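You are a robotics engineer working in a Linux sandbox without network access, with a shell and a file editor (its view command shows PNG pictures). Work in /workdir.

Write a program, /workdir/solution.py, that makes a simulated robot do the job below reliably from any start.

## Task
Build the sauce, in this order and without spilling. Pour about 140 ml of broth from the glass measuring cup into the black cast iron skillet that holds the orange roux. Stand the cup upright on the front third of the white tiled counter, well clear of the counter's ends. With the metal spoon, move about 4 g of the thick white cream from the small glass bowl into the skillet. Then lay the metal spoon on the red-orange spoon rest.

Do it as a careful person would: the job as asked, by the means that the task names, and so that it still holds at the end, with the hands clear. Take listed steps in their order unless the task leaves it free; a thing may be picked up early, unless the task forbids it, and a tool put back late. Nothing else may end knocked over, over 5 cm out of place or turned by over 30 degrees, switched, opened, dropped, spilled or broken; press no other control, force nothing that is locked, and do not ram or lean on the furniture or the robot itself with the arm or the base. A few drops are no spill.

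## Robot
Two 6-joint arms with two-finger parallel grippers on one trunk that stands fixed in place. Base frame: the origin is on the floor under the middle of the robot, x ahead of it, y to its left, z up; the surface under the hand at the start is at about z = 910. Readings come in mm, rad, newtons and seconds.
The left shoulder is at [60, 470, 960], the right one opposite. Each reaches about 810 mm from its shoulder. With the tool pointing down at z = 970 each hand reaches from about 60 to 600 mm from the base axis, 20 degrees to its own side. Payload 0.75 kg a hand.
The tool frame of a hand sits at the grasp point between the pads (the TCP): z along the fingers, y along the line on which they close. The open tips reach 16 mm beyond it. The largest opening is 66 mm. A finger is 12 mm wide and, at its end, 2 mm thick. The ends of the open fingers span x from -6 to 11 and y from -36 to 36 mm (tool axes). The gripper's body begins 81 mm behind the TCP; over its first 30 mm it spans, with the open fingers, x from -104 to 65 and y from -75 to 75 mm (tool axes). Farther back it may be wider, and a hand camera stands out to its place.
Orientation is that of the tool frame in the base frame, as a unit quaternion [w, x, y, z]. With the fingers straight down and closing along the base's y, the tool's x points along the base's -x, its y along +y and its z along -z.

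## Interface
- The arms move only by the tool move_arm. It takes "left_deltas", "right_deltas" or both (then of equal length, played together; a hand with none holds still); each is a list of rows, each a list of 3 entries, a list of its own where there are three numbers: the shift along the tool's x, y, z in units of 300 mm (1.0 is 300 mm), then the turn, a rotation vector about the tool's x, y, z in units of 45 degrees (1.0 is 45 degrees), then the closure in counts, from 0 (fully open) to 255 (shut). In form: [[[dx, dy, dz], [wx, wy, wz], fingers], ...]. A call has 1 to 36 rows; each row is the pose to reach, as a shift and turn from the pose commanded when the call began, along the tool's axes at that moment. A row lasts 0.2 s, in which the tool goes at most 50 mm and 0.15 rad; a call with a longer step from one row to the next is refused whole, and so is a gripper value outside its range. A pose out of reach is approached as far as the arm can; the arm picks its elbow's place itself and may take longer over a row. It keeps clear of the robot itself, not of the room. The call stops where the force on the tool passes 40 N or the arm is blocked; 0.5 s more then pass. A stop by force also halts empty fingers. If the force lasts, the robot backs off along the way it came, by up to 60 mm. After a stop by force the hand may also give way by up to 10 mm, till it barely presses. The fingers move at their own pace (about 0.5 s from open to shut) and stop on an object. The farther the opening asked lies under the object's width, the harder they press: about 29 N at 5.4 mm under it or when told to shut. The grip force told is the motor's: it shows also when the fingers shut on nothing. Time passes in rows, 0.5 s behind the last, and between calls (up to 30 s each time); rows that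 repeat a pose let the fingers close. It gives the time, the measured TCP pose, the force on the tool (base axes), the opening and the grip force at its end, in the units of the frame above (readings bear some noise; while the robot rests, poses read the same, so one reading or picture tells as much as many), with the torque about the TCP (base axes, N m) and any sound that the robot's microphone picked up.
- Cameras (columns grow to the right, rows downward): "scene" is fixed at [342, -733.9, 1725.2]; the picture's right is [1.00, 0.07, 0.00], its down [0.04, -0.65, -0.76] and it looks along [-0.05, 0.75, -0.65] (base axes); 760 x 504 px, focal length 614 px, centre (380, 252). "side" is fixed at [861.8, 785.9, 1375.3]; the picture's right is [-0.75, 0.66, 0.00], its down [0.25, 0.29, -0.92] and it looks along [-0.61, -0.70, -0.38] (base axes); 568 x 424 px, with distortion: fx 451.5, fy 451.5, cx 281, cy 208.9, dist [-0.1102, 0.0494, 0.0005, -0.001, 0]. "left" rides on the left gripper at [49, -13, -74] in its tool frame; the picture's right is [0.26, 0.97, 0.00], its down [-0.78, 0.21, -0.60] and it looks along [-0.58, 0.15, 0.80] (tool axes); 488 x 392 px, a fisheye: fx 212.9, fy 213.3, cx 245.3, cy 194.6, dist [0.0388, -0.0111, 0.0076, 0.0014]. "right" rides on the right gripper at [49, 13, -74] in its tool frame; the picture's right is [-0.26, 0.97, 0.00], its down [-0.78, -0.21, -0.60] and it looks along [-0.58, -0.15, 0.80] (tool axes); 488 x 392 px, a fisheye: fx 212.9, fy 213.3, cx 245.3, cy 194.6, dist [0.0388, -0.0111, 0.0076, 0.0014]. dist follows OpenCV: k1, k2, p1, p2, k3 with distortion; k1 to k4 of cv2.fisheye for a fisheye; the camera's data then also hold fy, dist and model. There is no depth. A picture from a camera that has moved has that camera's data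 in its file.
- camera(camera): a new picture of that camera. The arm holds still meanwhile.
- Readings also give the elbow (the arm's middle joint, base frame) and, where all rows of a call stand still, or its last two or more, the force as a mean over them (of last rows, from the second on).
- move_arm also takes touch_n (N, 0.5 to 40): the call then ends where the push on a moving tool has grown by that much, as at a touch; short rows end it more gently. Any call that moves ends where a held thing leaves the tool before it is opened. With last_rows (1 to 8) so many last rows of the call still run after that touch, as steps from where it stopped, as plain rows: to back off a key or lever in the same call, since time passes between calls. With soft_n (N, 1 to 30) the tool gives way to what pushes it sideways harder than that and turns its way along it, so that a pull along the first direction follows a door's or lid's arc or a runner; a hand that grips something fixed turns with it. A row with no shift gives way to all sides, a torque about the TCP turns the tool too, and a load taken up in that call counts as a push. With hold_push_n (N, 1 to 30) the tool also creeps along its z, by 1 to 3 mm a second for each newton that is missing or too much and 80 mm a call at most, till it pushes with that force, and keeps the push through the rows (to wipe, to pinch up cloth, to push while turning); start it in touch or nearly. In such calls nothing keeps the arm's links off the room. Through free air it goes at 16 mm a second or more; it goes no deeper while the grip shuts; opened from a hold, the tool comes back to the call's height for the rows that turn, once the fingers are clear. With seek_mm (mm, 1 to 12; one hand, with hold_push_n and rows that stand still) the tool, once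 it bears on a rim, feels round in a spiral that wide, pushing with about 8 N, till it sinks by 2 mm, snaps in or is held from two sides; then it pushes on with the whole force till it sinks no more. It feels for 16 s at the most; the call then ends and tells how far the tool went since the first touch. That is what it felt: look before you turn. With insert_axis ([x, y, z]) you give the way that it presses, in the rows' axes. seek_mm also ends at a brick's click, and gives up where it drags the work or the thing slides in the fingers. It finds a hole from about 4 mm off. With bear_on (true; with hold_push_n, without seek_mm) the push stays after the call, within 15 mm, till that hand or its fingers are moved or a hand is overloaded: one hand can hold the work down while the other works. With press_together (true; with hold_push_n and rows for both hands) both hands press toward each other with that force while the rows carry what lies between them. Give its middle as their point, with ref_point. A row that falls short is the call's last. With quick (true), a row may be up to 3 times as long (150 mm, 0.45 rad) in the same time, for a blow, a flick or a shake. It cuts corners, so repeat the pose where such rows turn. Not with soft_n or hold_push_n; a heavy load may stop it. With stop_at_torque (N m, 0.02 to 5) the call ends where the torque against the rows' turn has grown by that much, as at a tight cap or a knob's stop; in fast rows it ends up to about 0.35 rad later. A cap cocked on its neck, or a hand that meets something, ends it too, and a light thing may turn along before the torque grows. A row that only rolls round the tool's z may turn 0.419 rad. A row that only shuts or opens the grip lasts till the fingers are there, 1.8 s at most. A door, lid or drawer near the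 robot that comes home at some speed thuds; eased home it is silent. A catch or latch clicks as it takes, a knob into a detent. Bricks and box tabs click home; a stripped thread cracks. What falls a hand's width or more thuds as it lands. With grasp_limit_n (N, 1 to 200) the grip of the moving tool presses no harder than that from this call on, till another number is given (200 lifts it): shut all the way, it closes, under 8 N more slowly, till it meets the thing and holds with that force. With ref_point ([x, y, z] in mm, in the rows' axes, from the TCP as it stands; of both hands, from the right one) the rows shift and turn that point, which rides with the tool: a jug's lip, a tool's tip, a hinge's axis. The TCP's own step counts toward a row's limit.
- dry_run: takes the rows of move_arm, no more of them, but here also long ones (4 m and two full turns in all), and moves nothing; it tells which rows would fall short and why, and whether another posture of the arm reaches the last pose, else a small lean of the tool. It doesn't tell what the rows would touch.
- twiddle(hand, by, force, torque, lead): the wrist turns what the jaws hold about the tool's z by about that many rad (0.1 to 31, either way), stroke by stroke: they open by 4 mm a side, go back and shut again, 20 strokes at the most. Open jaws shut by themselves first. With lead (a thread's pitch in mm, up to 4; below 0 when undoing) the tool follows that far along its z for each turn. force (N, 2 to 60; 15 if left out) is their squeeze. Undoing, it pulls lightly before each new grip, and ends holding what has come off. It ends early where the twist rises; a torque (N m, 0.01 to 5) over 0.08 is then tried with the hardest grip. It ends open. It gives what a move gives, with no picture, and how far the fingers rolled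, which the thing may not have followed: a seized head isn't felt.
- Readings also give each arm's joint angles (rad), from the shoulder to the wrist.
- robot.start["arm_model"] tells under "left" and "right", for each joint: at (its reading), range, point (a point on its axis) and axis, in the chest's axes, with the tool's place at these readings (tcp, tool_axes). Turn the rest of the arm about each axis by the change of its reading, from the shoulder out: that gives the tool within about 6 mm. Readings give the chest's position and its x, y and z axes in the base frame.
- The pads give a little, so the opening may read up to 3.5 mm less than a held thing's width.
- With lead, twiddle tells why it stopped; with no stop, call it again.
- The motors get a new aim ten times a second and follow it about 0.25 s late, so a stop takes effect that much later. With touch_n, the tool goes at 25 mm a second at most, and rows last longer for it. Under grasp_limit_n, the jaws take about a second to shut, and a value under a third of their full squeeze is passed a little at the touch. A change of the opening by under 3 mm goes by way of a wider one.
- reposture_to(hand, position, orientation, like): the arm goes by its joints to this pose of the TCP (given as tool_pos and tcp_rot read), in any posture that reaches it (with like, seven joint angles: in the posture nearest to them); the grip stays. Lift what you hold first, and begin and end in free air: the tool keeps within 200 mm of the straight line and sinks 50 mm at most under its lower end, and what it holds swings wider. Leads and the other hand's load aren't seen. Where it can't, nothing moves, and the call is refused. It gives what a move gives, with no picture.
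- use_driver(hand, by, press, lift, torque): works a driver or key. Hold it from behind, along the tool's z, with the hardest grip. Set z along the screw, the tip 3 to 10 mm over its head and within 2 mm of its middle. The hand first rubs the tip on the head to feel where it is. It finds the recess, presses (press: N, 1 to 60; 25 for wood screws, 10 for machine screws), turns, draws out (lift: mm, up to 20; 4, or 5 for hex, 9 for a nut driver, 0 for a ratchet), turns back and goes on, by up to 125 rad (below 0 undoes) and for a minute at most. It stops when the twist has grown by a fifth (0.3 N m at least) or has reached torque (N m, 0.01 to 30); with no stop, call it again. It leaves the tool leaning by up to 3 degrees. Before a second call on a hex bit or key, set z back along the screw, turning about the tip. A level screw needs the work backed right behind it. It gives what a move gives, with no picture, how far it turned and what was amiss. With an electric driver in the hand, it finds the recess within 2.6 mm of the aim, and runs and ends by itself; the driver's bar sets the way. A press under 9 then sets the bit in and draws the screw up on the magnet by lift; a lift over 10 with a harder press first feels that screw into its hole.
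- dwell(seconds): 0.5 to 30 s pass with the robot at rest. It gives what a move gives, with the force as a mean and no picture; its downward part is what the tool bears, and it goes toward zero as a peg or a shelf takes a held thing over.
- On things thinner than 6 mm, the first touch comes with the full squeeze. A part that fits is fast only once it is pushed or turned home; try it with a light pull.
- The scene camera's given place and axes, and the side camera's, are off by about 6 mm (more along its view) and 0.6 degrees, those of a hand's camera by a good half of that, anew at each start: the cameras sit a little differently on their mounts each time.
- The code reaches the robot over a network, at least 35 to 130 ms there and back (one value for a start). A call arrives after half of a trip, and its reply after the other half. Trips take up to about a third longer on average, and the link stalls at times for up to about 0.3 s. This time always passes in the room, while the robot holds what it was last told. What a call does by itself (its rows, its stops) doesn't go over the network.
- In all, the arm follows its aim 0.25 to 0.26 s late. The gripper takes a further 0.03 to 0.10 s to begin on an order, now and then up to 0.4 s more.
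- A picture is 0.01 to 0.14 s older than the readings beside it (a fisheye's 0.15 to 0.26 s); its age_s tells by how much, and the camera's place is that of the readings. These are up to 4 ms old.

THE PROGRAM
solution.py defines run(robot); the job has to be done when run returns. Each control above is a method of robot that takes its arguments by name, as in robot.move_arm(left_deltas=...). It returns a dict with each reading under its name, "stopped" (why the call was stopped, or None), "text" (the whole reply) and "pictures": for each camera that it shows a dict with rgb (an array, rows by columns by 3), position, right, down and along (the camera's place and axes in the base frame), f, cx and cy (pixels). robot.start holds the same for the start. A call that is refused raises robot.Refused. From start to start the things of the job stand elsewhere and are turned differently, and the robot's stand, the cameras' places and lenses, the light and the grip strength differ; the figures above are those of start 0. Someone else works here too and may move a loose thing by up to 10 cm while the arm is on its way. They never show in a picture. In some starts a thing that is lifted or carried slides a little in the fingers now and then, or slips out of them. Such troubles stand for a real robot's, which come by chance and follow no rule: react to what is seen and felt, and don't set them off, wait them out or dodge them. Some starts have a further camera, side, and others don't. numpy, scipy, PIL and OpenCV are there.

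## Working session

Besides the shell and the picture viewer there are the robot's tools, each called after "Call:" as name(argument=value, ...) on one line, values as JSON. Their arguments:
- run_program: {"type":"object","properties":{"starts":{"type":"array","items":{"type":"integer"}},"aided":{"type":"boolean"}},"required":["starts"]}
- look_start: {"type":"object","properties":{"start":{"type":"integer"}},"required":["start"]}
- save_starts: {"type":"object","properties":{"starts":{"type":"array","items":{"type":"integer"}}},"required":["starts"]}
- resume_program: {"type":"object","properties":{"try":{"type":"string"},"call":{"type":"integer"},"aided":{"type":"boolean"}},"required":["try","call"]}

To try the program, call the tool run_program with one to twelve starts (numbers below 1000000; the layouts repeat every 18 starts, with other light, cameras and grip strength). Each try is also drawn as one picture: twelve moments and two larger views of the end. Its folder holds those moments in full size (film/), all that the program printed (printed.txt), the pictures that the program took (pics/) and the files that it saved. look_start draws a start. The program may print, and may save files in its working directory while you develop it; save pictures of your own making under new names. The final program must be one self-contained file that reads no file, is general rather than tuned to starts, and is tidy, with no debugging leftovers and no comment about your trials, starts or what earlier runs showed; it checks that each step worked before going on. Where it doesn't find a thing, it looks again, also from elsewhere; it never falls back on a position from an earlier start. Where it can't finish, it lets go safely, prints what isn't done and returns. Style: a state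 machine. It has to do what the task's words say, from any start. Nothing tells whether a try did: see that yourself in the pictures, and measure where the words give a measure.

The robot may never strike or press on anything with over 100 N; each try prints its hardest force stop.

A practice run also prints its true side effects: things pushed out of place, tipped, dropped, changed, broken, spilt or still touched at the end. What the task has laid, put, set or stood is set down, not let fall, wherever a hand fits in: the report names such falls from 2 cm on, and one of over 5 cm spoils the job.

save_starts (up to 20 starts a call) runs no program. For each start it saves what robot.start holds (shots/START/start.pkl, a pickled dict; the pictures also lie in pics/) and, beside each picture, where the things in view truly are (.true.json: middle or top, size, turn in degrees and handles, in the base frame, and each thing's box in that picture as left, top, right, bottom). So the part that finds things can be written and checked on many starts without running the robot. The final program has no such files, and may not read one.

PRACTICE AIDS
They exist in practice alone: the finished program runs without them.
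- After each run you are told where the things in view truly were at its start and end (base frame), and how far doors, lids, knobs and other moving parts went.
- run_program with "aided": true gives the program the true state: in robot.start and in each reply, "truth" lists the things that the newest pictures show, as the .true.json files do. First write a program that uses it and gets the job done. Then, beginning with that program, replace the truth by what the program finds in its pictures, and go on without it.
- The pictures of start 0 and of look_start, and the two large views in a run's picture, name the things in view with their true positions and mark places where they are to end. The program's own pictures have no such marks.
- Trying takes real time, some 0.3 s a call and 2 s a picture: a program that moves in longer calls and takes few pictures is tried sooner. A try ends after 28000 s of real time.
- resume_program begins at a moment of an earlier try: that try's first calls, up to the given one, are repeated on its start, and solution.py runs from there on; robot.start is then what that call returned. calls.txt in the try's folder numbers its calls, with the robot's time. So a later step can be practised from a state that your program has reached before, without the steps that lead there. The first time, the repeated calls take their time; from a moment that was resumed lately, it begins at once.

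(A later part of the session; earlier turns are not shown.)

View /workdir/dev/m1.png

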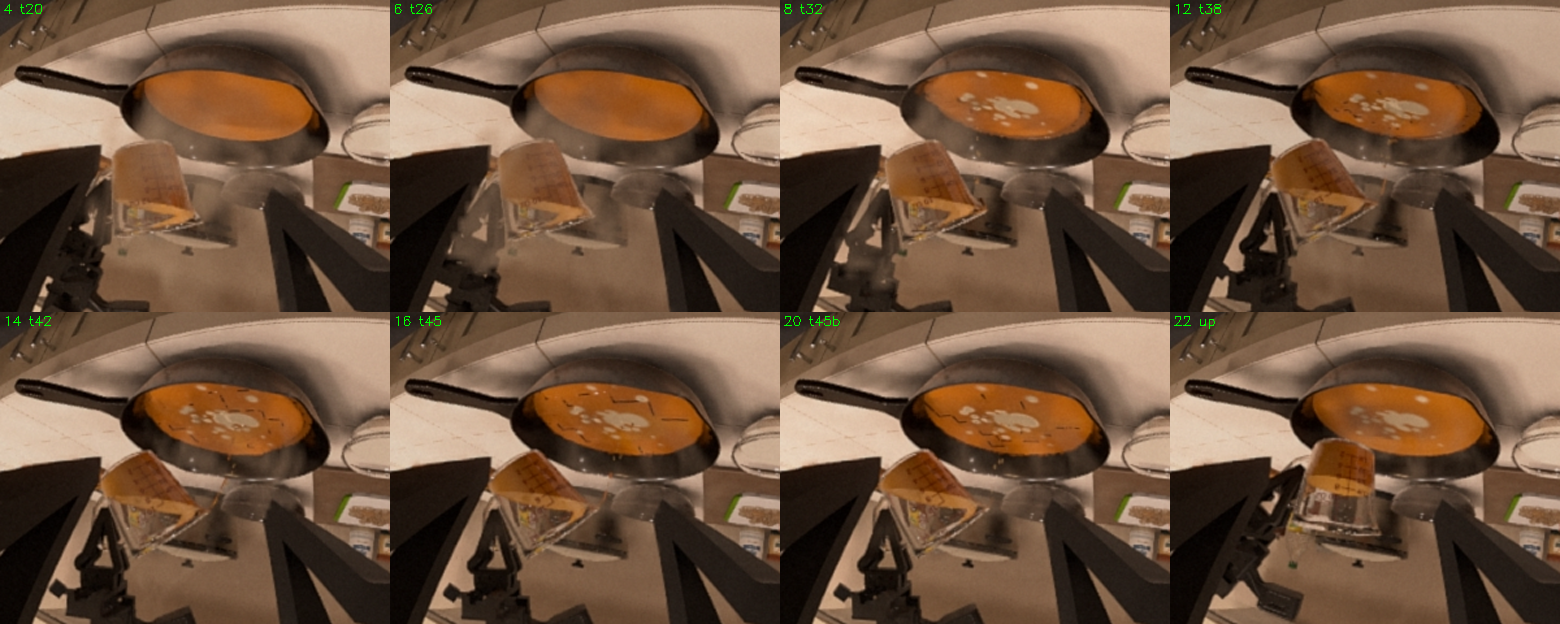

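```bash
cd /workdir; ls; ls dev; cat dev/lib.py; cat solution.py
```

```text
dev
pics
runs
shots
solution.py
start0
__pycache__
crop.py
cup.png
lib.py
list.py
m1.png
m2.png
manh.py
mont.py
pics.py
rect.py
scenes0.png
scenes1.png
scenes2.png
t1.py
t2.py
t3.py
t4.py
import numpy as np, pickle, os, json, cv2
from scipy.spatial.transform import Rotation as Rot
def quat_R(q): return Rot.from_quat([q[1],q[2],q[3],q[0]]).as_matrix()
def R_quat(R):
    q=Rot.from_matrix(R).as_quat(); return [float(q[3]),float(q[0]),float(q[1]),float(q[2])]
def rv(v): return Rot.from_rotvec(np.asarray(v,float)).as_matrix()
def logR(R): return Rot.from_matrix(R).as_rotvec()
def toolR(yaw,pitch=90,roll=0):
    y,p=np.radians([yaw,pitch])
    z=np.array([np.cos(y)*np.cos(p),np.sin(y)*np.cos(p),-np.sin(p)]); yy=np.array([-np.sin(y),np.cos(y),0])
    return np.column_stack([np.cross(yy,z),yy,z])@rv([0,0,np.radians(roll)])
class Cam:
    def __init__(s,p):
        s.rgb=p.get('rgb'); s.pos=np.array(p['position'],float)
        R=np.column_stack([p['right'],p['down'],p['along']]).astype(float)
        u,_,v=np.linalg.svd(R); s.R=u@v
        s.f=np.array([p['f'],p.get('fy',p['f'])]); s.c=np.array([p['cx'],p['cy']]); s.model=p.get('model'); s.d=np.array(p.get('dist',[0]*5),float)
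    def proj_c(s,X):
        X=np.asarray(X,float)
        if s.model=='fisheye':
            r=np.hypot(X[...,0],X[...,1])+1e-9; t=np.arctan2(r,X[...,2]); t2=t*t; k=s.d
            td=t*(1+t2*(k[0]+t2*(k[1]+t2*(k[2]+t2*k[3]))))
            return X[...,:2]*(td/r)[...,None]*s.f+s.c
        x=X[...,0]/X[...,2]; y=X[...,1]/X[...,2]; r2=x*x+y*y; k=s.d
        g=1+r2*(k[0]+r2*(k[1]+r2*k[4]))
        return np.stack([x*g+2*k[2]*x*y+k[3]*(r2+2*x*x),y*g+k[2]*(r2+2*y*y)+2*k[3]*x*y],-1)*s.f+s.c
    def proj(s,P): return s.proj_c((np.asarray(P,float)-s.pos)@s.R)
    def ray_c(s,uv):
        m=(np.asarray(uv,float)-s.c)/s.f; k=s.d
        if s.model=='fisheye':
            td=np.linalg.norm(m,axis=-1)+1e-9; t=td.copy()
            for _ in range(8):
                t2=t*t; t=td/(1+t2*(k[0]+t2*(k[1]+t2*(k[2]+t2*k[3]))))
            return np.concatenate([m*(np.sin(t)/td)[...,None],np.cos(t)[...,None]],-1)
        x=m.copy()
        for _ in range(8):
            r2=(x*x).sum(-1,keepdims=True); x=m/(1+r2*(k[0]+r2*(k[1]+r2*k[4])))
        d=np.concatenate([x,np.ones(x.shape[:-1]+(1,))],-1); return d/np.linalg.norm(d,axis=-1,keepdims=True)
    def ray(s,uv): return s.ray_c(uv)@s.R.T
    def on_z(s,uv,z):
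        d=s.ray(uv); return s.pos+d*((z-s.pos[2])/d[...,2])[...,None]
class Arm:
    def __init__(s,robot,side,log):
        s.robot=robot; s.side=side; s.log=log; s.r=robot.start; s.grip=0; s.sync()
    def sync(s): s.p,s.R=s.pose()
    def pose(s): return np.array(s.r[s.side+'_tool_pos']),quat_R(s.r[s.side+'_tcp_rot'])
    def path(s,poses,grip=None,**kw):
        if grip is not None: s.grip=grip
        for i in range(0,len(poses),36):
            ch=poses[i:i+36]
            rows=[[(s.R.T@(p-s.p)/300).tolist(),(logR(s.R.T@R)/(np.pi/4)).tolist(),s.grip] for p,R in ch]
            s.r=s.robot.move_arm(**{s.side+'_deltas':rows},**kw)
            s.p,s.R=ch[-1]
            p,R=s.pose()
            print(f"t={s.r['time']} {s.side} cmd {np.round(s.p,1)} err {np.round(p-s.p,1)} rot {np.round(np.degrees(logR(R@s.R.T)),1)} F {s.r[s.side+'_force']} T {s.r[s.side+'_wrist_torque']} w {s.r[s.side+'_width']} g {s.r[s.side+'_gripper_force']} q {s.r[s.side+'_joint angles']} {s.r['stopped'] or ''}")
            extra=[l for l in s.r['text'].split('\n') if not l.startswith(('time','left_','right_','chest','left joints','right joints'))]
            if extra: print('   ',extra)
            s.log.append(dict(kind='move',side=s.side,cmd=(s.p.copy(),s.R.copy()),r={k:v for k,v in s.r.items() if k!='pictures'}))
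            if s.r['stopped']: s.sync(); return False
        return True
    def go(s,p=None,R=None,grip=None,step=35,turn=0.12,hold=1,**kw):
        p=s.p if p is None else np.array(p,float); R=s.R if R is None else R
        w=logR(s.R.T@R); n=int(max(1,np.ceil(np.linalg.norm(p-s.p)/step),np.ceil(np.linalg.norm(w)/turn)))
        return s.path([(s.p+(p-s.p)*k/n,s.R@rv(w*k/n)) for k in range(1,n+1)]+[(p,R)]*hold,grip,**kw)
    def snap(s,cam=None,tag=''):
        cam=cam or s.side
        r=s.robot.camera(camera=cam)
        s.log.append(dict(kind='pic',side=s.side,cam=cam,tag=tag,pic=r['pictures'][cam],truth=r.get('truth'),cmd=(s.p.copy(),s.R.copy()),r={k:v for k,v in s.r.items() if k!='pictures'}))
        return r
def thing(r,name): return next(t for t in r['truth'] if t['name']==name)
def show(t): 
    for x in t:
        if x['name'] in('measuring cup','spoon','prep bowl','spoon rest'): print('     ',x)
JI=[0,1,3,4,5,6]
class Kin:
    def __init__(s,start,side):
        m=start['arm_model'][side]; C=np.array(start['chest axes']).T; c=np.array(start['chest position'])
        s.at=np.array(m['at'])[JI]; s.rng=np.array(m['range'])[JI]
        s.pt=np.array(m['point'])[JI]@C.T+c; ax=np.array(m['axis'])[JI]@C.T; s.ax=ax/np.linalg.norm(ax,axis=1,keepdims=True)
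        s.p0=C@m['tcp']+c; u,_,v=np.linalg.svd(C@np.array(m['tool_axes']).T); s.R0=u@v
    def fk(s,q,jac=False):
        R=np.eye(3); t=np.zeros(3); A=[]; P=[]
        Ms=Rot.from_rotvec(s.ax*(np.asarray(q)-s.at)[:,None]).as_matrix()
        for i in range(6):
            A.append(R@s.ax[i]); P.append(R@s.pt[i]+t)
            t=t+R@(s.pt[i]-Ms[i]@s.pt[i]); R=R@Ms[i]
        p=R@s.p0+t
        if jac:
            A=np.array(A); P=np.array(P); return p,R@s.R0,np.vstack([np.cross(A,p-P).T,A.T]),P
        return p,R@s.R0
    def ik(s,p,R,q):
        q=np.array(q,float)
        for _ in range(40):
            a,B,J,_=s.fk(q,True); e=np.r_[(p-a)/300,logR(R@B.T)]
            if np.abs(e).max()<2e-4: break
            J=J.copy(); J[:3]/=300; d=J.T@np.linalg.solve(J@J.T+1e-4*np.eye(6),e)
            q=np.clip(q+d*min(1,0.4/np.abs(d).max()),s.rng[:,0],s.rng[:,1])
        return q,np.abs(e).max()
def joints(r,side): return np.array(r[side+'_joint angles'])[JI]
np.set_printoptions(suppress=True,linewidth=200)
FRIC=np.array([.004,.011,.009,.007,.006,.007])
class Arm2:
    """Moves in true coordinates, given joint offsets."""
    def __init__(s,robot,side,log,delta=None):
        s.robot=robot; s.side=side; s.log=log; s.r=robot.start; s.grip=0
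        s.K=Kin(START,side) if 'arm_model' not in robot.start else Kin(robot.start,side)
        s.delta=np.zeros(6) if delta is None else np.radians(delta[:6]); s.sync()
    def q(s):
        return s.K.ik(np.array(s.r[s.side+'_tool_pos']),quat_R(s.r[s.side+'_tcp_rot']),joints(s.r,s.side))[0]
    def sync(s): s.qc=s.q(); s.bias=np.zeros(6); s.p,s.R=s.pose()
    def pose(s): return s.K.fk(s.q()+s.delta)
    def send(s,qs,grip=None,quiet=False,**kw):
        if grip is not None: s.grip=grip
        for i in range(0,len(qs),36):
            ch=qs[i:i+36]; p0,R0=s.K.fk(s.qc); rows=[]
            for q in ch:
                p,R=s.K.fk(q); rows.append([(R0.T@(p-p0)/300).tolist(),(logR(R0.T@R)/(np.pi/4)).tolist(),int(s.grip)])
            s.r=s.robot.move_arm(**{s.side+'_deltas':rows},**kw); s.qc=ch[-1]
            p,R=s.pose()
            if not quiet: print(f"t={s.r['time']} {s.side[0]} aim {np.round(s.p,1)} err {np.round(p-s.p,1)} rot {np.round(np.degrees(logR(R@s.R.T)),1)} lag {np.round((s.q()-s.qc)*1000).astype(int)} F {s.r[s.side+'_force']} T {s.r[s.side+'_wrist_torque']} w {s.r[s.side+'_width']} g {s.r[s.side+'_gripper_force']} q {np.round(s.q(),2)} {s.r['stopped'] or ''}")
            extra=[l for l in s.r['text'].split('\n') if not l.startswith(('time','left_','right_','chest','left joints','right joints'))]
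            if extra: print('   ',extra)
            s.log.append(dict(kind='move',side=s.side,qc=s.qc.copy(),aim=(s.p.copy(),s.R.copy()),r={k:v for k,v in s.r.items() if k!='pictures'}))
            if s.r['stopped'] or 'out of reach' in s.r['text']: s.sync(); return False
        return True
    def path(s,poses,grip=None,hold=1,**kw):
        q=s.qc-s.bias+s.delta; qs=[]
        for p,R in poses:
            q,err=s.K.ik(p,R,q)
            if err>1e-3: print('IK fail',p,np.round(q,2),err)
            qs.append(q-s.delta+s.bias)
        s.p,s.R=poses[-1]
        return s.send(qs+[qs[-1]]*hold,grip,**kw)
    def go(s,p=None,R=None,grip=None,step=35,turn=0.12,about=None,**kw):
        p=s.p if p is None else np.array(p,float); R=s.R if R is None else R
        o=np.zeros(3) if about is None else np.asarray(about,float)
        w=logR(s.R.T@R); n=int(max(1,np.ceil((np.linalg.norm(p-s.p)+np.linalg.norm(o)*np.linalg.norm(w)*.3)/step),np.ceil(np.linalg.norm(w)/turn)))
        a=s.p+s.R@o; b=p+R@o; out=[]
        for k in range(1,n+1):
            Rk=s.R@rv(w*k/n); out.append((a+(b-a)*k/n-Rk@o,Rk))
        return s.path(out,grip,**kw)
    def settle(s,tol=1.2,n=4,**kw):
        for _ in range(n):
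            p,R=s.pose()
            if np.linalg.norm(p-s.p)<tol and np.linalg.norm(logR(R@s.R.T))<0.012: break
            qt=s.K.ik(s.p,s.R,s.q()+s.delta)[0]-s.delta
            s.bias=s.bias+np.clip(qt-s.q(),-.04,.04)*0.9
            if not s.send([qt+s.bias]*2,**kw): return False
        return True
    def close(s,grip,n=4,**kw): return s.send([s.qc]*n,grip,**kw)
    def snap(s,cam=None,tag=''):
        cam=cam or s.side
        r=s.robot.camera(camera=cam)
        s.log.append(dict(kind='pic',side=s.side,cam=cam,tag=tag,pic=r['pictures'][cam],truth=r.get('truth'),delta=s.delta.copy(),pose=s.pose(),r={k:v for k,v in s.r.items() if k!='pictures'}))
        return r
START=pickle.load(open('/workdir/shots/7/start.pkl','rb'))
X7={'left':[-0.14,-0.08,-0.08,0.31,-0.97,3.09,-0.18,-0.08,-0.03],'right':[0.86,-0.07,-0.07,-3.15,0.55,-2.72,-0.11,-0.43,-0.03]}
def brief(r,name):
    t=[t for t in r['truth'] if t['name']==name]
    return {k:t[0].get(k) for k in('centre','yaw','tilt','foot_top_z','handles')} if t else None
import sys,time; sys.path.insert(0,'/workdir/dev')
from lib import *
def run(robot):
    log=[]; t0=time.time()
    try:
        A=Arm2(robot,'right',log,X7['right']); L=Arm2(robot,'left',log,X7['left'])
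        pitch,hx,hz=57,-37,31
        t=thing(robot.start,'measuring cup'); yaw=t['yaw']+180
        d=np.array([np.cos(np.radians(yaw)),np.sin(np.radians(yaw)),0]); c=np.array(t['centre'][:2]+[910])+d*8
        R=toolR(yaw,pitch); p=c+d*hx+[0,0,hz]-R@[0,0,16]
        lip=R.T@(c+d*56+[0,0,96]-p)
        A.go(p-R[:,2]*80+[0,0,20]-d*10,R,grip=130,quiet=True); A.go(p-d*14,step=15,quiet=True); A.settle(quiet=True); A.snap(tag='pre')
        A.go(p,step=5,quiet=True); A.settle(n=2,quiet=True)
        A.close(255,6,quiet=True); r=A.snap(tag='shut')
        L.go([150,90,1090],toolR(-35,40),quiet=True)
        A.go(p+[0,0,90],step=5,hold=3); A.settle(tol=4,n=2); r=A.snap(tag='lift'); print('lift',brief(r,'measuring cup'))
        sk=np.array([362,12,0.]); y2=62; d2=np.array([np.cos(np.radians(y2)),np.sin(np.radians(y2)),0])
        def at(th):
            Rk=toolR(y2,pitch+th); a=np.radians(th)
            return sk-d2*15+[0,0,978+96*np.cos(a)-19*np.sin(a)]-Rk@lip,Rk
        A.go(*at(0),step=10,turn=.03,quiet=True)
        for th in(20,26,32,38,42,45):
            A.go(*at(th),step=5,turn=.02,about=lip,hold=10); r=A.snap(tag=f't{th}'); print(th,brief(r,'measuring cup')); L.snap(tag=f't{th}')
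            if th in(32,45): A.snap('scene',tag=f't{th}'); A.snap('side',tag=f't{th}')
        A.r=robot.dwell(seconds=6); r=A.snap(tag='t45b'); print(brief(r,'measuring cup')); L.snap(tag='t45b')
        A.go(*at(0),step=8,turn=.04,about=lip,hold=3); r=A.snap(tag='up'); L.snap(tag='up')
        A.go(p+[0,0,90],R,step=10,turn=.03); A.go(p+[0,0,15],step=8,hold=3); A.go(p-[0,0,15],step=3,touch_n=8)
        r=A.snap(tag='down'); print('down',brief(r,'measuring cup'))
        A.close(130); A.go(A.p-R[:,2]*50-d*10,step=15,quiet=True); A.snap(tag='side'); A.go(A.p+[0,0,60],quiet=True)
        A.go(c+[0,0,160]-d*10,toolR(45,90),grip=0,quiet=True); A.snap(tag='top'); A.snap('scene',tag='end')
        A.go(c+[0,0,70]-np.array([0,90,0]),toolR(90,40),grip=0,quiet=True); A.snap(tag='scale')
        A.go([330,-430,1150],toolR(0),quiet=True)
    finally:
        pickle.dump(log,open('log.pkl','wb')); print('wall',time.time()-t0)
```

```bash
cd /workdir; cat dev/manh.py; cat dev/t3.py; cat dev/t4.py; cat dev/pics.py
```

```text
import sys; sys.path.insert(0,'/workdir/dev')
from lib import *
from PIL import Image
LSD=cv2.createLineSegmentDetector(cv2.LSD_REFINE_STD,0.8,0.6,1.2)
def segments(cam):
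    """Straight edges of a fisheye picture: pairs of unit rays in the camera's axes."""
    grey=np.sqrt(cam.rgb[...,1:].mean(-1)*255.).astype(np.float32)
    valid=cv2.erode((cv2.blur(cam.rgb.max(-1),(3,3))>12).astype(np.uint8),np.ones((7,7),np.uint8),borderValue=0)
    out=[]; F=260; H=300
    u,v=np.meshgrid(np.arange(-H,H+1.),np.arange(-H,H+1.)); d=np.stack([u,v,np.full(u.shape,F)],-1)
    views=[rv([0.45*a,0.6*b,0]) for a in(-1,1) for b in(-1,1)]
    for V in views:
        uv=cam.proj_c(d@V.T).astype(np.float32)
        im=cv2.remap(grey,uv[...,0],uv[...,1],cv2.INTER_CUBIC,borderMode=cv2.BORDER_REPLICATE).clip(0,255).astype(np.uint8)
        L=LSD.detect(im)[0]
        if L is None: continue
        L=L.reshape(-1,2,2)-H
        r=np.concatenate([L,np.full((len(L),2,1),F)],-1)@V.T; r/=np.linalg.norm(r,axis=-1,keepdims=True)
        p=np.round(cam.proj_c(np.concatenate([r,r.mean(1,keepdims=True)],1))).astype(int)
        ins=((p>=0)&(p<[grey.shape[1],grey.shape[0]])).all((1,2)); p=np.clip(p,0,[grey.shape[1]-1,grey.shape[0]-1])
        ok=ins&valid[p[...,1],p[...,0]].all(1)&(np.linalg.norm(r[:,0]-r[:,1],axis=-1)>0.07)
        out.append(r[ok])
    return np.concatenate(out)
def orient(cam,seg,prior=None,spread=np.radians(4)):
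    n=np.cross(seg[:,0],seg[:,1]); ln=np.linalg.norm(n,axis=1); n/=ln[:,None]
    R0=cam.R if prior is None else prior
    mid=seg.mean(1); mid/=np.linalg.norm(mid,axis=1,keepdims=True)
    nb=n@R0.T; mb=mid@R0.T
    lever=np.sqrt(1-mb**2)
    sig=np.hypot(0.0012/ln[:,None]*lever,0.003)
    g=np.radians(np.arange(-9,9.1,1.0)); W=np.stack(np.meshgrid(g,g,g),-1).reshape(-1,3); W=W[np.linalg.norm(W,axis=1)<np.radians(10)]
    e=np.abs(np.einsum('wij,nj->wni',Rot.from_rotvec(W).as_matrix(),nb))
    sc=(np.exp(-0.5*(e/np.hypot(sig,0.008))**2).max(-1)*ln).sum(1)
    sc=sc*np.exp(-0.05*(np.linalg.norm(W,axis=1)/spread)**2)
    R=rv(W[sc.argmax()])@R0
    for it in range(12):
        nb=n@R.T; s=np.hypot(sig,0.008*0.6**it); z=nb/s; k=np.abs(z).argmin(1); i=np.arange(len(n))
        w=1/(1+z[i,k]**2/4)**2*(np.abs(z[i,k])<4)/s[i,k]**2
        J=np.cross(nb,np.eye(3)[k]); Hs=(J*w[:,None]).T@J+np.eye(3)/spread**2
        R=rv(-np.linalg.solve(Hs,J.T@(w*nb[i,k])+logR(R@R0.T)/spread**2))@R
    return R,Hs,k,np.abs(z[i,k])<2.5
def draw(cam,seg,k,inl):
    im=cam.rgb.copy()
    for s,kk,ii in zip(seg,k,inl):
        t=np.linspace(0,1,8)[:,None]; p=cam.proj_c(s[0]*(1-t)+s[1]*t)
        cv2.polylines(im,[np.round(p*16).astype(np.int32)],False,[(255,0,0),(0,255,0),(0,80,255)][kk] if ii else (255,255,0),1,cv2.LINE_AA,4)
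    return im
def tile(ims,cols,out):
    h=max(i.shape[0] for i in ims); w=max(i.shape[1] for i in ims)
    W=np.zeros((h*((len(ims)+cols-1)//cols),w*cols,3),np.uint8)
    for k,i in enumerate(ims): W[(k//cols)*h:(k//cols)*h+i.shape[0],(k%cols)*w:(k%cols)*w+i.shape[1]]=i
    Image.fromarray(W).save(out)
if __name__=='__main__':
    import time
    log=pickle.load(open(sys.argv[1]+'/log.pkl','rb')); ims=[]
    for e in log:
        if e['kind']!='pic' or e['cam'] not in('left','right'): continue
        t=time.time(); cam=Cam(e['pic']); seg=segments(cam); R,Hs,k,inl=orient(cam,seg)
        Rt=quat_R(e['r'][e['cam']+'_tcp_rot'])
        w=logR(R@cam.R.T)
        print(e['cam'],len(seg),inl.sum(),'base',np.round(np.degrees(w),2),'tool',np.round(np.degrees(Rt.T@w),2),'sd',np.round(np.degrees(np.sqrt(np.diag(np.linalg.inv(Hs)))),2),e['r'][e['cam']+'_joint angles'],round(time.time()-t,2))
        ims.append(draw(cam,seg,k,inl))
    tile(ims[::3],3,'dev/m1.png')
import sys; sys.path.insert(0,'/workdir/dev')
from manh import *
st=pickle.load(open('/workdir/shots/7/start.pkl','rb'))
log=pickle.load(open('/workdir/runs/003_start7/log.pkl','rb'))
X={'left':[-0.14,-0.08,-0.08,0.31,-0.97,3.09,-0.18,-0.08,-0.03],'right':[0.86,-0.07,-0.07,-3.15,0.55,-2.72,-0.11,-0.43,-0.03]}
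def getcam(h,i):
    K=Kin(st,h); e=[e for e in log if e['kind']=='pic' and e['cam']==h][i]; x=np.radians(X[h])
    cam=Cam(e['pic']); q=joints(e['r'],h); a,B=K.fk(q); a2,B2=K.fk(q+x[:6])
    cam.R=B2@rv(x[6:])@B.T@cam.R; cam.pos=a2+B2@[48.7,13 if h=='right' else -13,-74]; return cam
def plane(cam,o,U,V,u0,u1,v0,v1,s=5,grid=10):
    u,v=np.meshgrid(np.arange(u0,u1,1/s),np.arange(v1,v0,-1/s)); uv=cam.proj(np.array(o)+u[...,None]*np.array(U)+v[...,None]*np.array(V)).astype(np.float32)
    im=cv2.remap(cam.rgb,uv[...,0],uv[...,1],cv2.INTER_CUBIC)
    for a in range(-200,200,grid):
        for b in range(-200,200,grid):
            if u0<a<u1 and v0<b<v1: cv2.circle(im,(int((a-u0)*s),int((v1-b)*s)),2 if a%50==0 and b%50==0 else 1,(0,0,255) if a and b else (0,200,0),-1)
    return im
if __name__=='__main__':
    d=np.array([1,1,0])/2**.5; n=np.array([-1,1,0])/2**.5; c=np.array([377,-203,910.])
    ims=[plane(getcam('right',13),c,d,[0,0,1],-90,70,-10,110),plane(getcam('right',12),c,d,[0,0,1],-90,70,-10,110),plane(getcam('right',2),c+[0,0,94],d,n,-90,70,-60,60),plane(getcam('right',7),c-d*70,n,[0,0,1],-80,80,-10,110)]
    tile(ims,2,'dev/m1.png')
from t3 import *
a=np.radians(167); d=np.array([np.cos(a),np.sin(a),0]); n=np.array([-d[1],d[0],0]); c=np.array([365,367,910.])
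ims=[plane(getcam('left',6),c+[0,0,10],d,n,-110,110,-30,30,s=6),plane(getcam('left',7),c+[0,0,10],d,n,-110,110,-30,30,s=6),plane(getcam('left',8),c,d,[0,0,1],-110,110,-25,35,s=6),plane(getcam('left',4),c+[0,0,10],d,n,-110,110,-30,30,s=6)]
tile(ims,1,'dev/m1.png')
import sys; sys.path.insert(0,'/workdir/dev')
from manh import *
import glob,re
def load(run): return pickle.load(open(glob.glob(f'/workdir/runs/{int(run):03d}_*')[0]+'/log.pkl','rb'))
if __name__=='__main__':
    # run cam tagregex cols scale [x0 y0 x1 y1]
    log=load(sys.argv[1]); ims=[]; sc=float(sys.argv[5])
    for i,e in enumerate([e for e in log if e['kind']=='pic']):
        if e['cam']==sys.argv[2] and re.search(sys.argv[3],e['tag']):
            im=e['pic']['rgb']
            if len(sys.argv)>6: x0,y0,x1,y1=map(int,sys.argv[6:10]); im=im[y0:y1,x0:x1]
            im=cv2.resize(im,None,fx=sc,fy=sc,interpolation=cv2.INTER_CUBIC if sc>1 else cv2.INTER_AREA); cv2.putText(im,f"{i} {e['tag']}",(3,13),0,.45,(0,255,0)); ims.append(im)
    tile(ims,int(sys.argv[4]),'/workdir/dev/m1.png')
```

```bash
cd /workdir; python3 dev/t4.py; cat shots/7/pics/*scene*.true.json 2>/dev/null | head -c 3000; ls shots/7 shots/7/pics
```

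```text
{"time_s": 0.0, "things": [{"name": "measuring cup", "centre": [370.0, -210.0, 959.0], "size": [128.0, 99.0, 97.0], "yaw": -135.0, "tilt": 0, "foot_top_z": [910.0, 1007.0], "handles": [[329.0, -251.0, 965.0]], "box": [398, 371, 468, 453]}, {"name": "cast iron skillet", "centre": [315.0, -35.0, 935.0], "size": [386.0, 254.0, 50.0], "yaw": -135.0, "tilt": 0, "foot_top_z": [910.0, 960.0], "handles": [[222.0, -128.0, 951.0]], "box": [297, 239, 483, 410]}, {"name": "front counter", "top": [350.0, -120.0, 910.0], "size": [1240.0, 230.0], "yaw": -90.0}, {"name": "spoon", "centre": [365.0, 367.0, 919.0], "size": [189.0, 39.0, 18.0], "yaw": 167.0, "tilt": 0, "foot_top_z": [910.0, 928.0], "handles": [[391.0, 361.0, 918.0]], "box": [350, 151, 439, 173]}, {"name": "prep bowl", "centre": [380.0, 210.0, 932.0], "size": [114.0, 111.0, 44.0], "yaw": -90.0, "tilt": 0, "foot_top_z": [910.0, 954.0], "box": [379, 188, 438, 237]}, {"name": "spoon rest", "centre": [360.0, 485.0, 917.0], "size": [98.0, 230.0, 14.0], "yaw": -90.0, "tilt": 0, "foot_top_z": [910.0, 924.0], "box": [335, 106, 440, 138]}, {"name": "roasted chilli", "centre": [546.0, -441.0, 938.0], "size": [86.0, 32.0, 20.0], "yaw": -52.0, "tilt": 6, "foot_top_z": [925.0, 950.0]}, {"name": "roasted chilli", "centre": [543.0, -546.0, 938.0], "size": [91.0, 34.0, 22.0], "yaw": 50.0, "tilt": 6, "foot_top_z": [925.0, 952.0]}, {"name": "roasted chilli", "centre": [616.0, -461.0, 939.0], "size": [92.0, 35.0, 22.0], "yaw": -110.0, "tilt": 6, "foot_top_z": [925.0, 952.0]}, {"name": "roasted chilli", "centre": [609.0, -575.0, 938.0], "size": [88.0, 33.0, 21.0], "yaw": 125.0, "tilt": 6, "foot_top_z": [925.0, 951.0]}, {"name": "wooden board", "centre": [615.0, -565.0, 919.0], "size": [340.0, 230.0, 18.0], "yaw": -89.0, "tilt": 0, "foot_top_z":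 [910.0, 928.0]}, {"name": "sausage half slice", "centre": [656.0, 362.0, 935.0], "size": [17.0, 32.0, 8.0], "yaw": -178.0, "tilt": 0, "foot_top_z": [931.0, 939.0], "box": [529, 146, 540, 160]}, {"name": "sausage slice", "centre": [645.0, 427.0, 935.0], "size": [34.0, 34.0, 8.0], "yaw": -23.0, "tilt": 0, "foot_top_z": [931.0, 939.0], "box": [514, 125, 531, 138]}, {"name": "top drawer", "centre": [455.0, 430.0, 780.0], "handles": [[210.0, 430.0, 797.0]], "moves": "slides", "axis": [-1.0, 0.0, 0.0], "now": 0.0, "shut_open": [0.0, 475.0], "box": [321, 150, 326, 218]}, {"name": "shrimp piece", "centre": [670.0, 295.0, 936.0], "size": [37.0, 18.0, 9.0], "yaw": 179.0, "tilt": 0, "foot_top_z": [931.0, 940.0], "box": [538, 173, 553, 181]}, {"name": "sausage half slice", "centre": [661.0, 406.0, 934.0], "size": [17.0, 30.0, 7.0], "yaw": 100.0, "tilt": 0, "foot_top_z": [931.0, 938.0], "box": [526, 134, 540, 143]}]}shots/7:
pics
start.pkl

shots/7/pics:
000_left.json
000_left.png
000_left.true.json
000_right.json
000_right.png
000_right.true.json
000_scene.json
000_scene.png
000_scene.true.json
000_side.json
000_side.png
000_side.true.json
```

View /workdir/dev/m1.png

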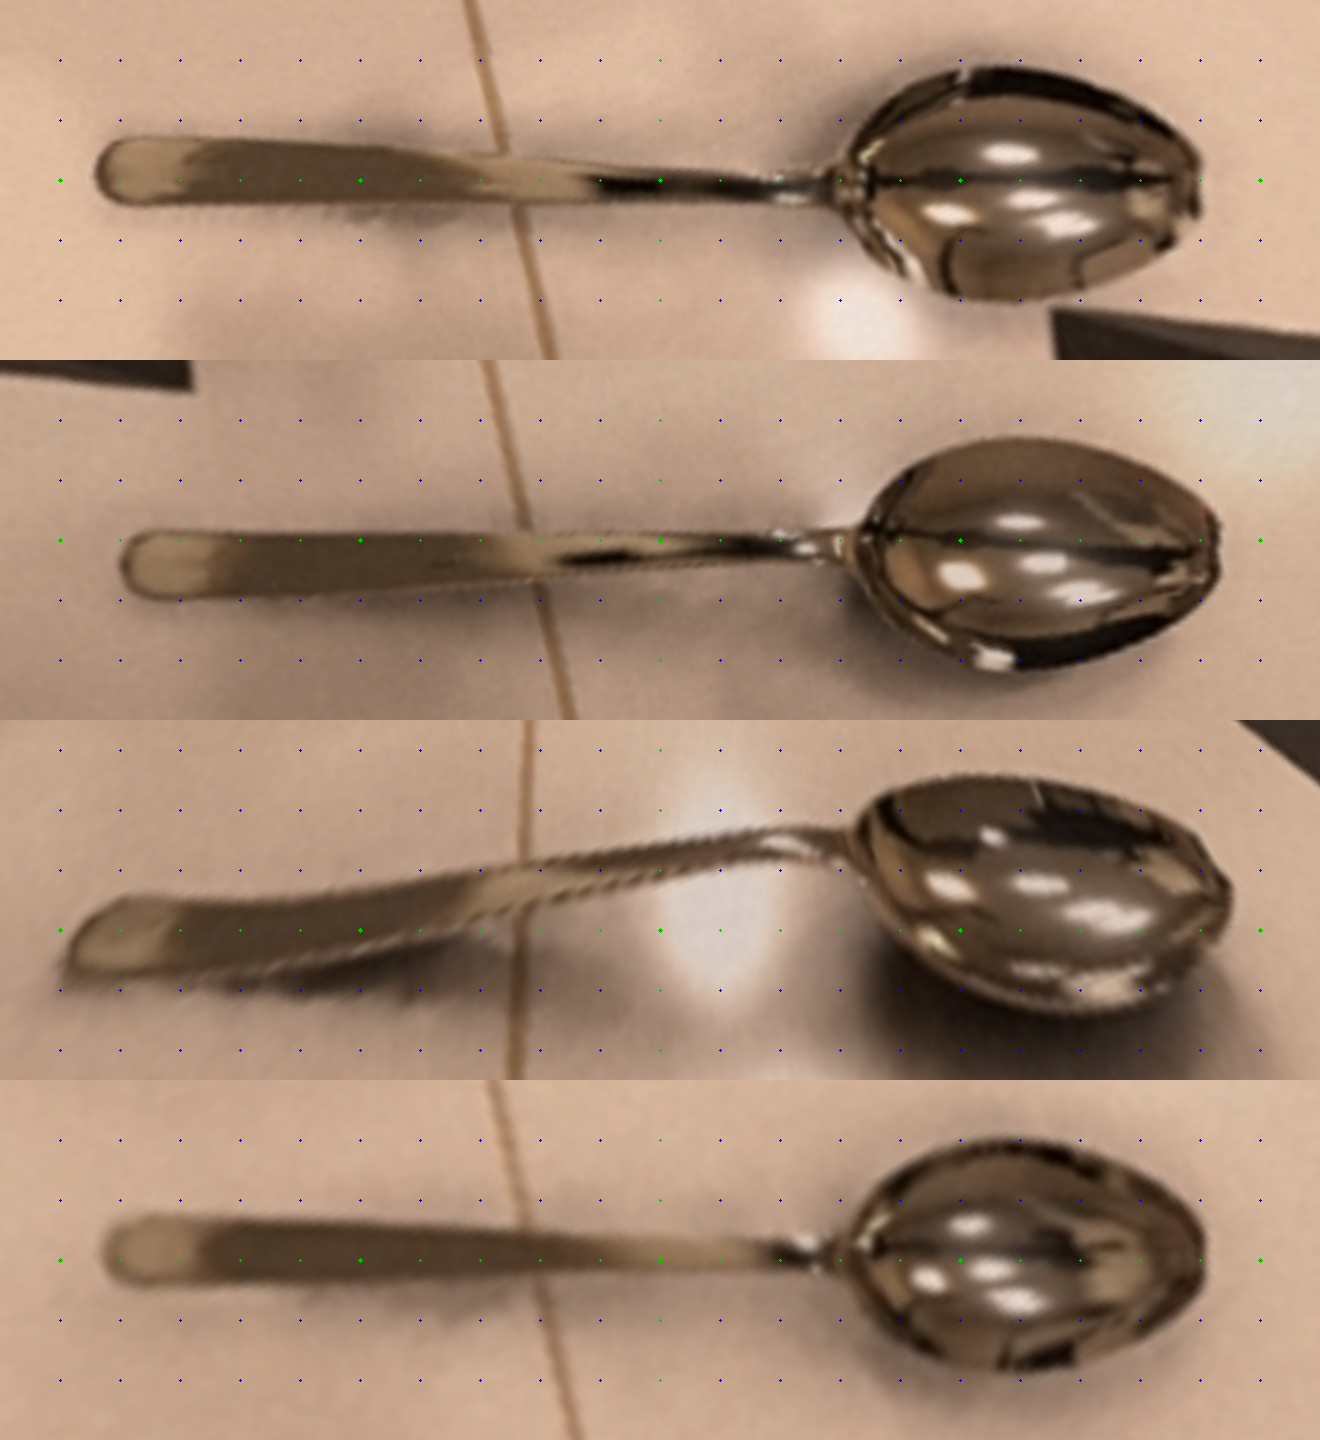

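```bash
cd /workdir; python3 dev/pics.py 3 left '.*' 4 0.8
```

```text
(no output)
```

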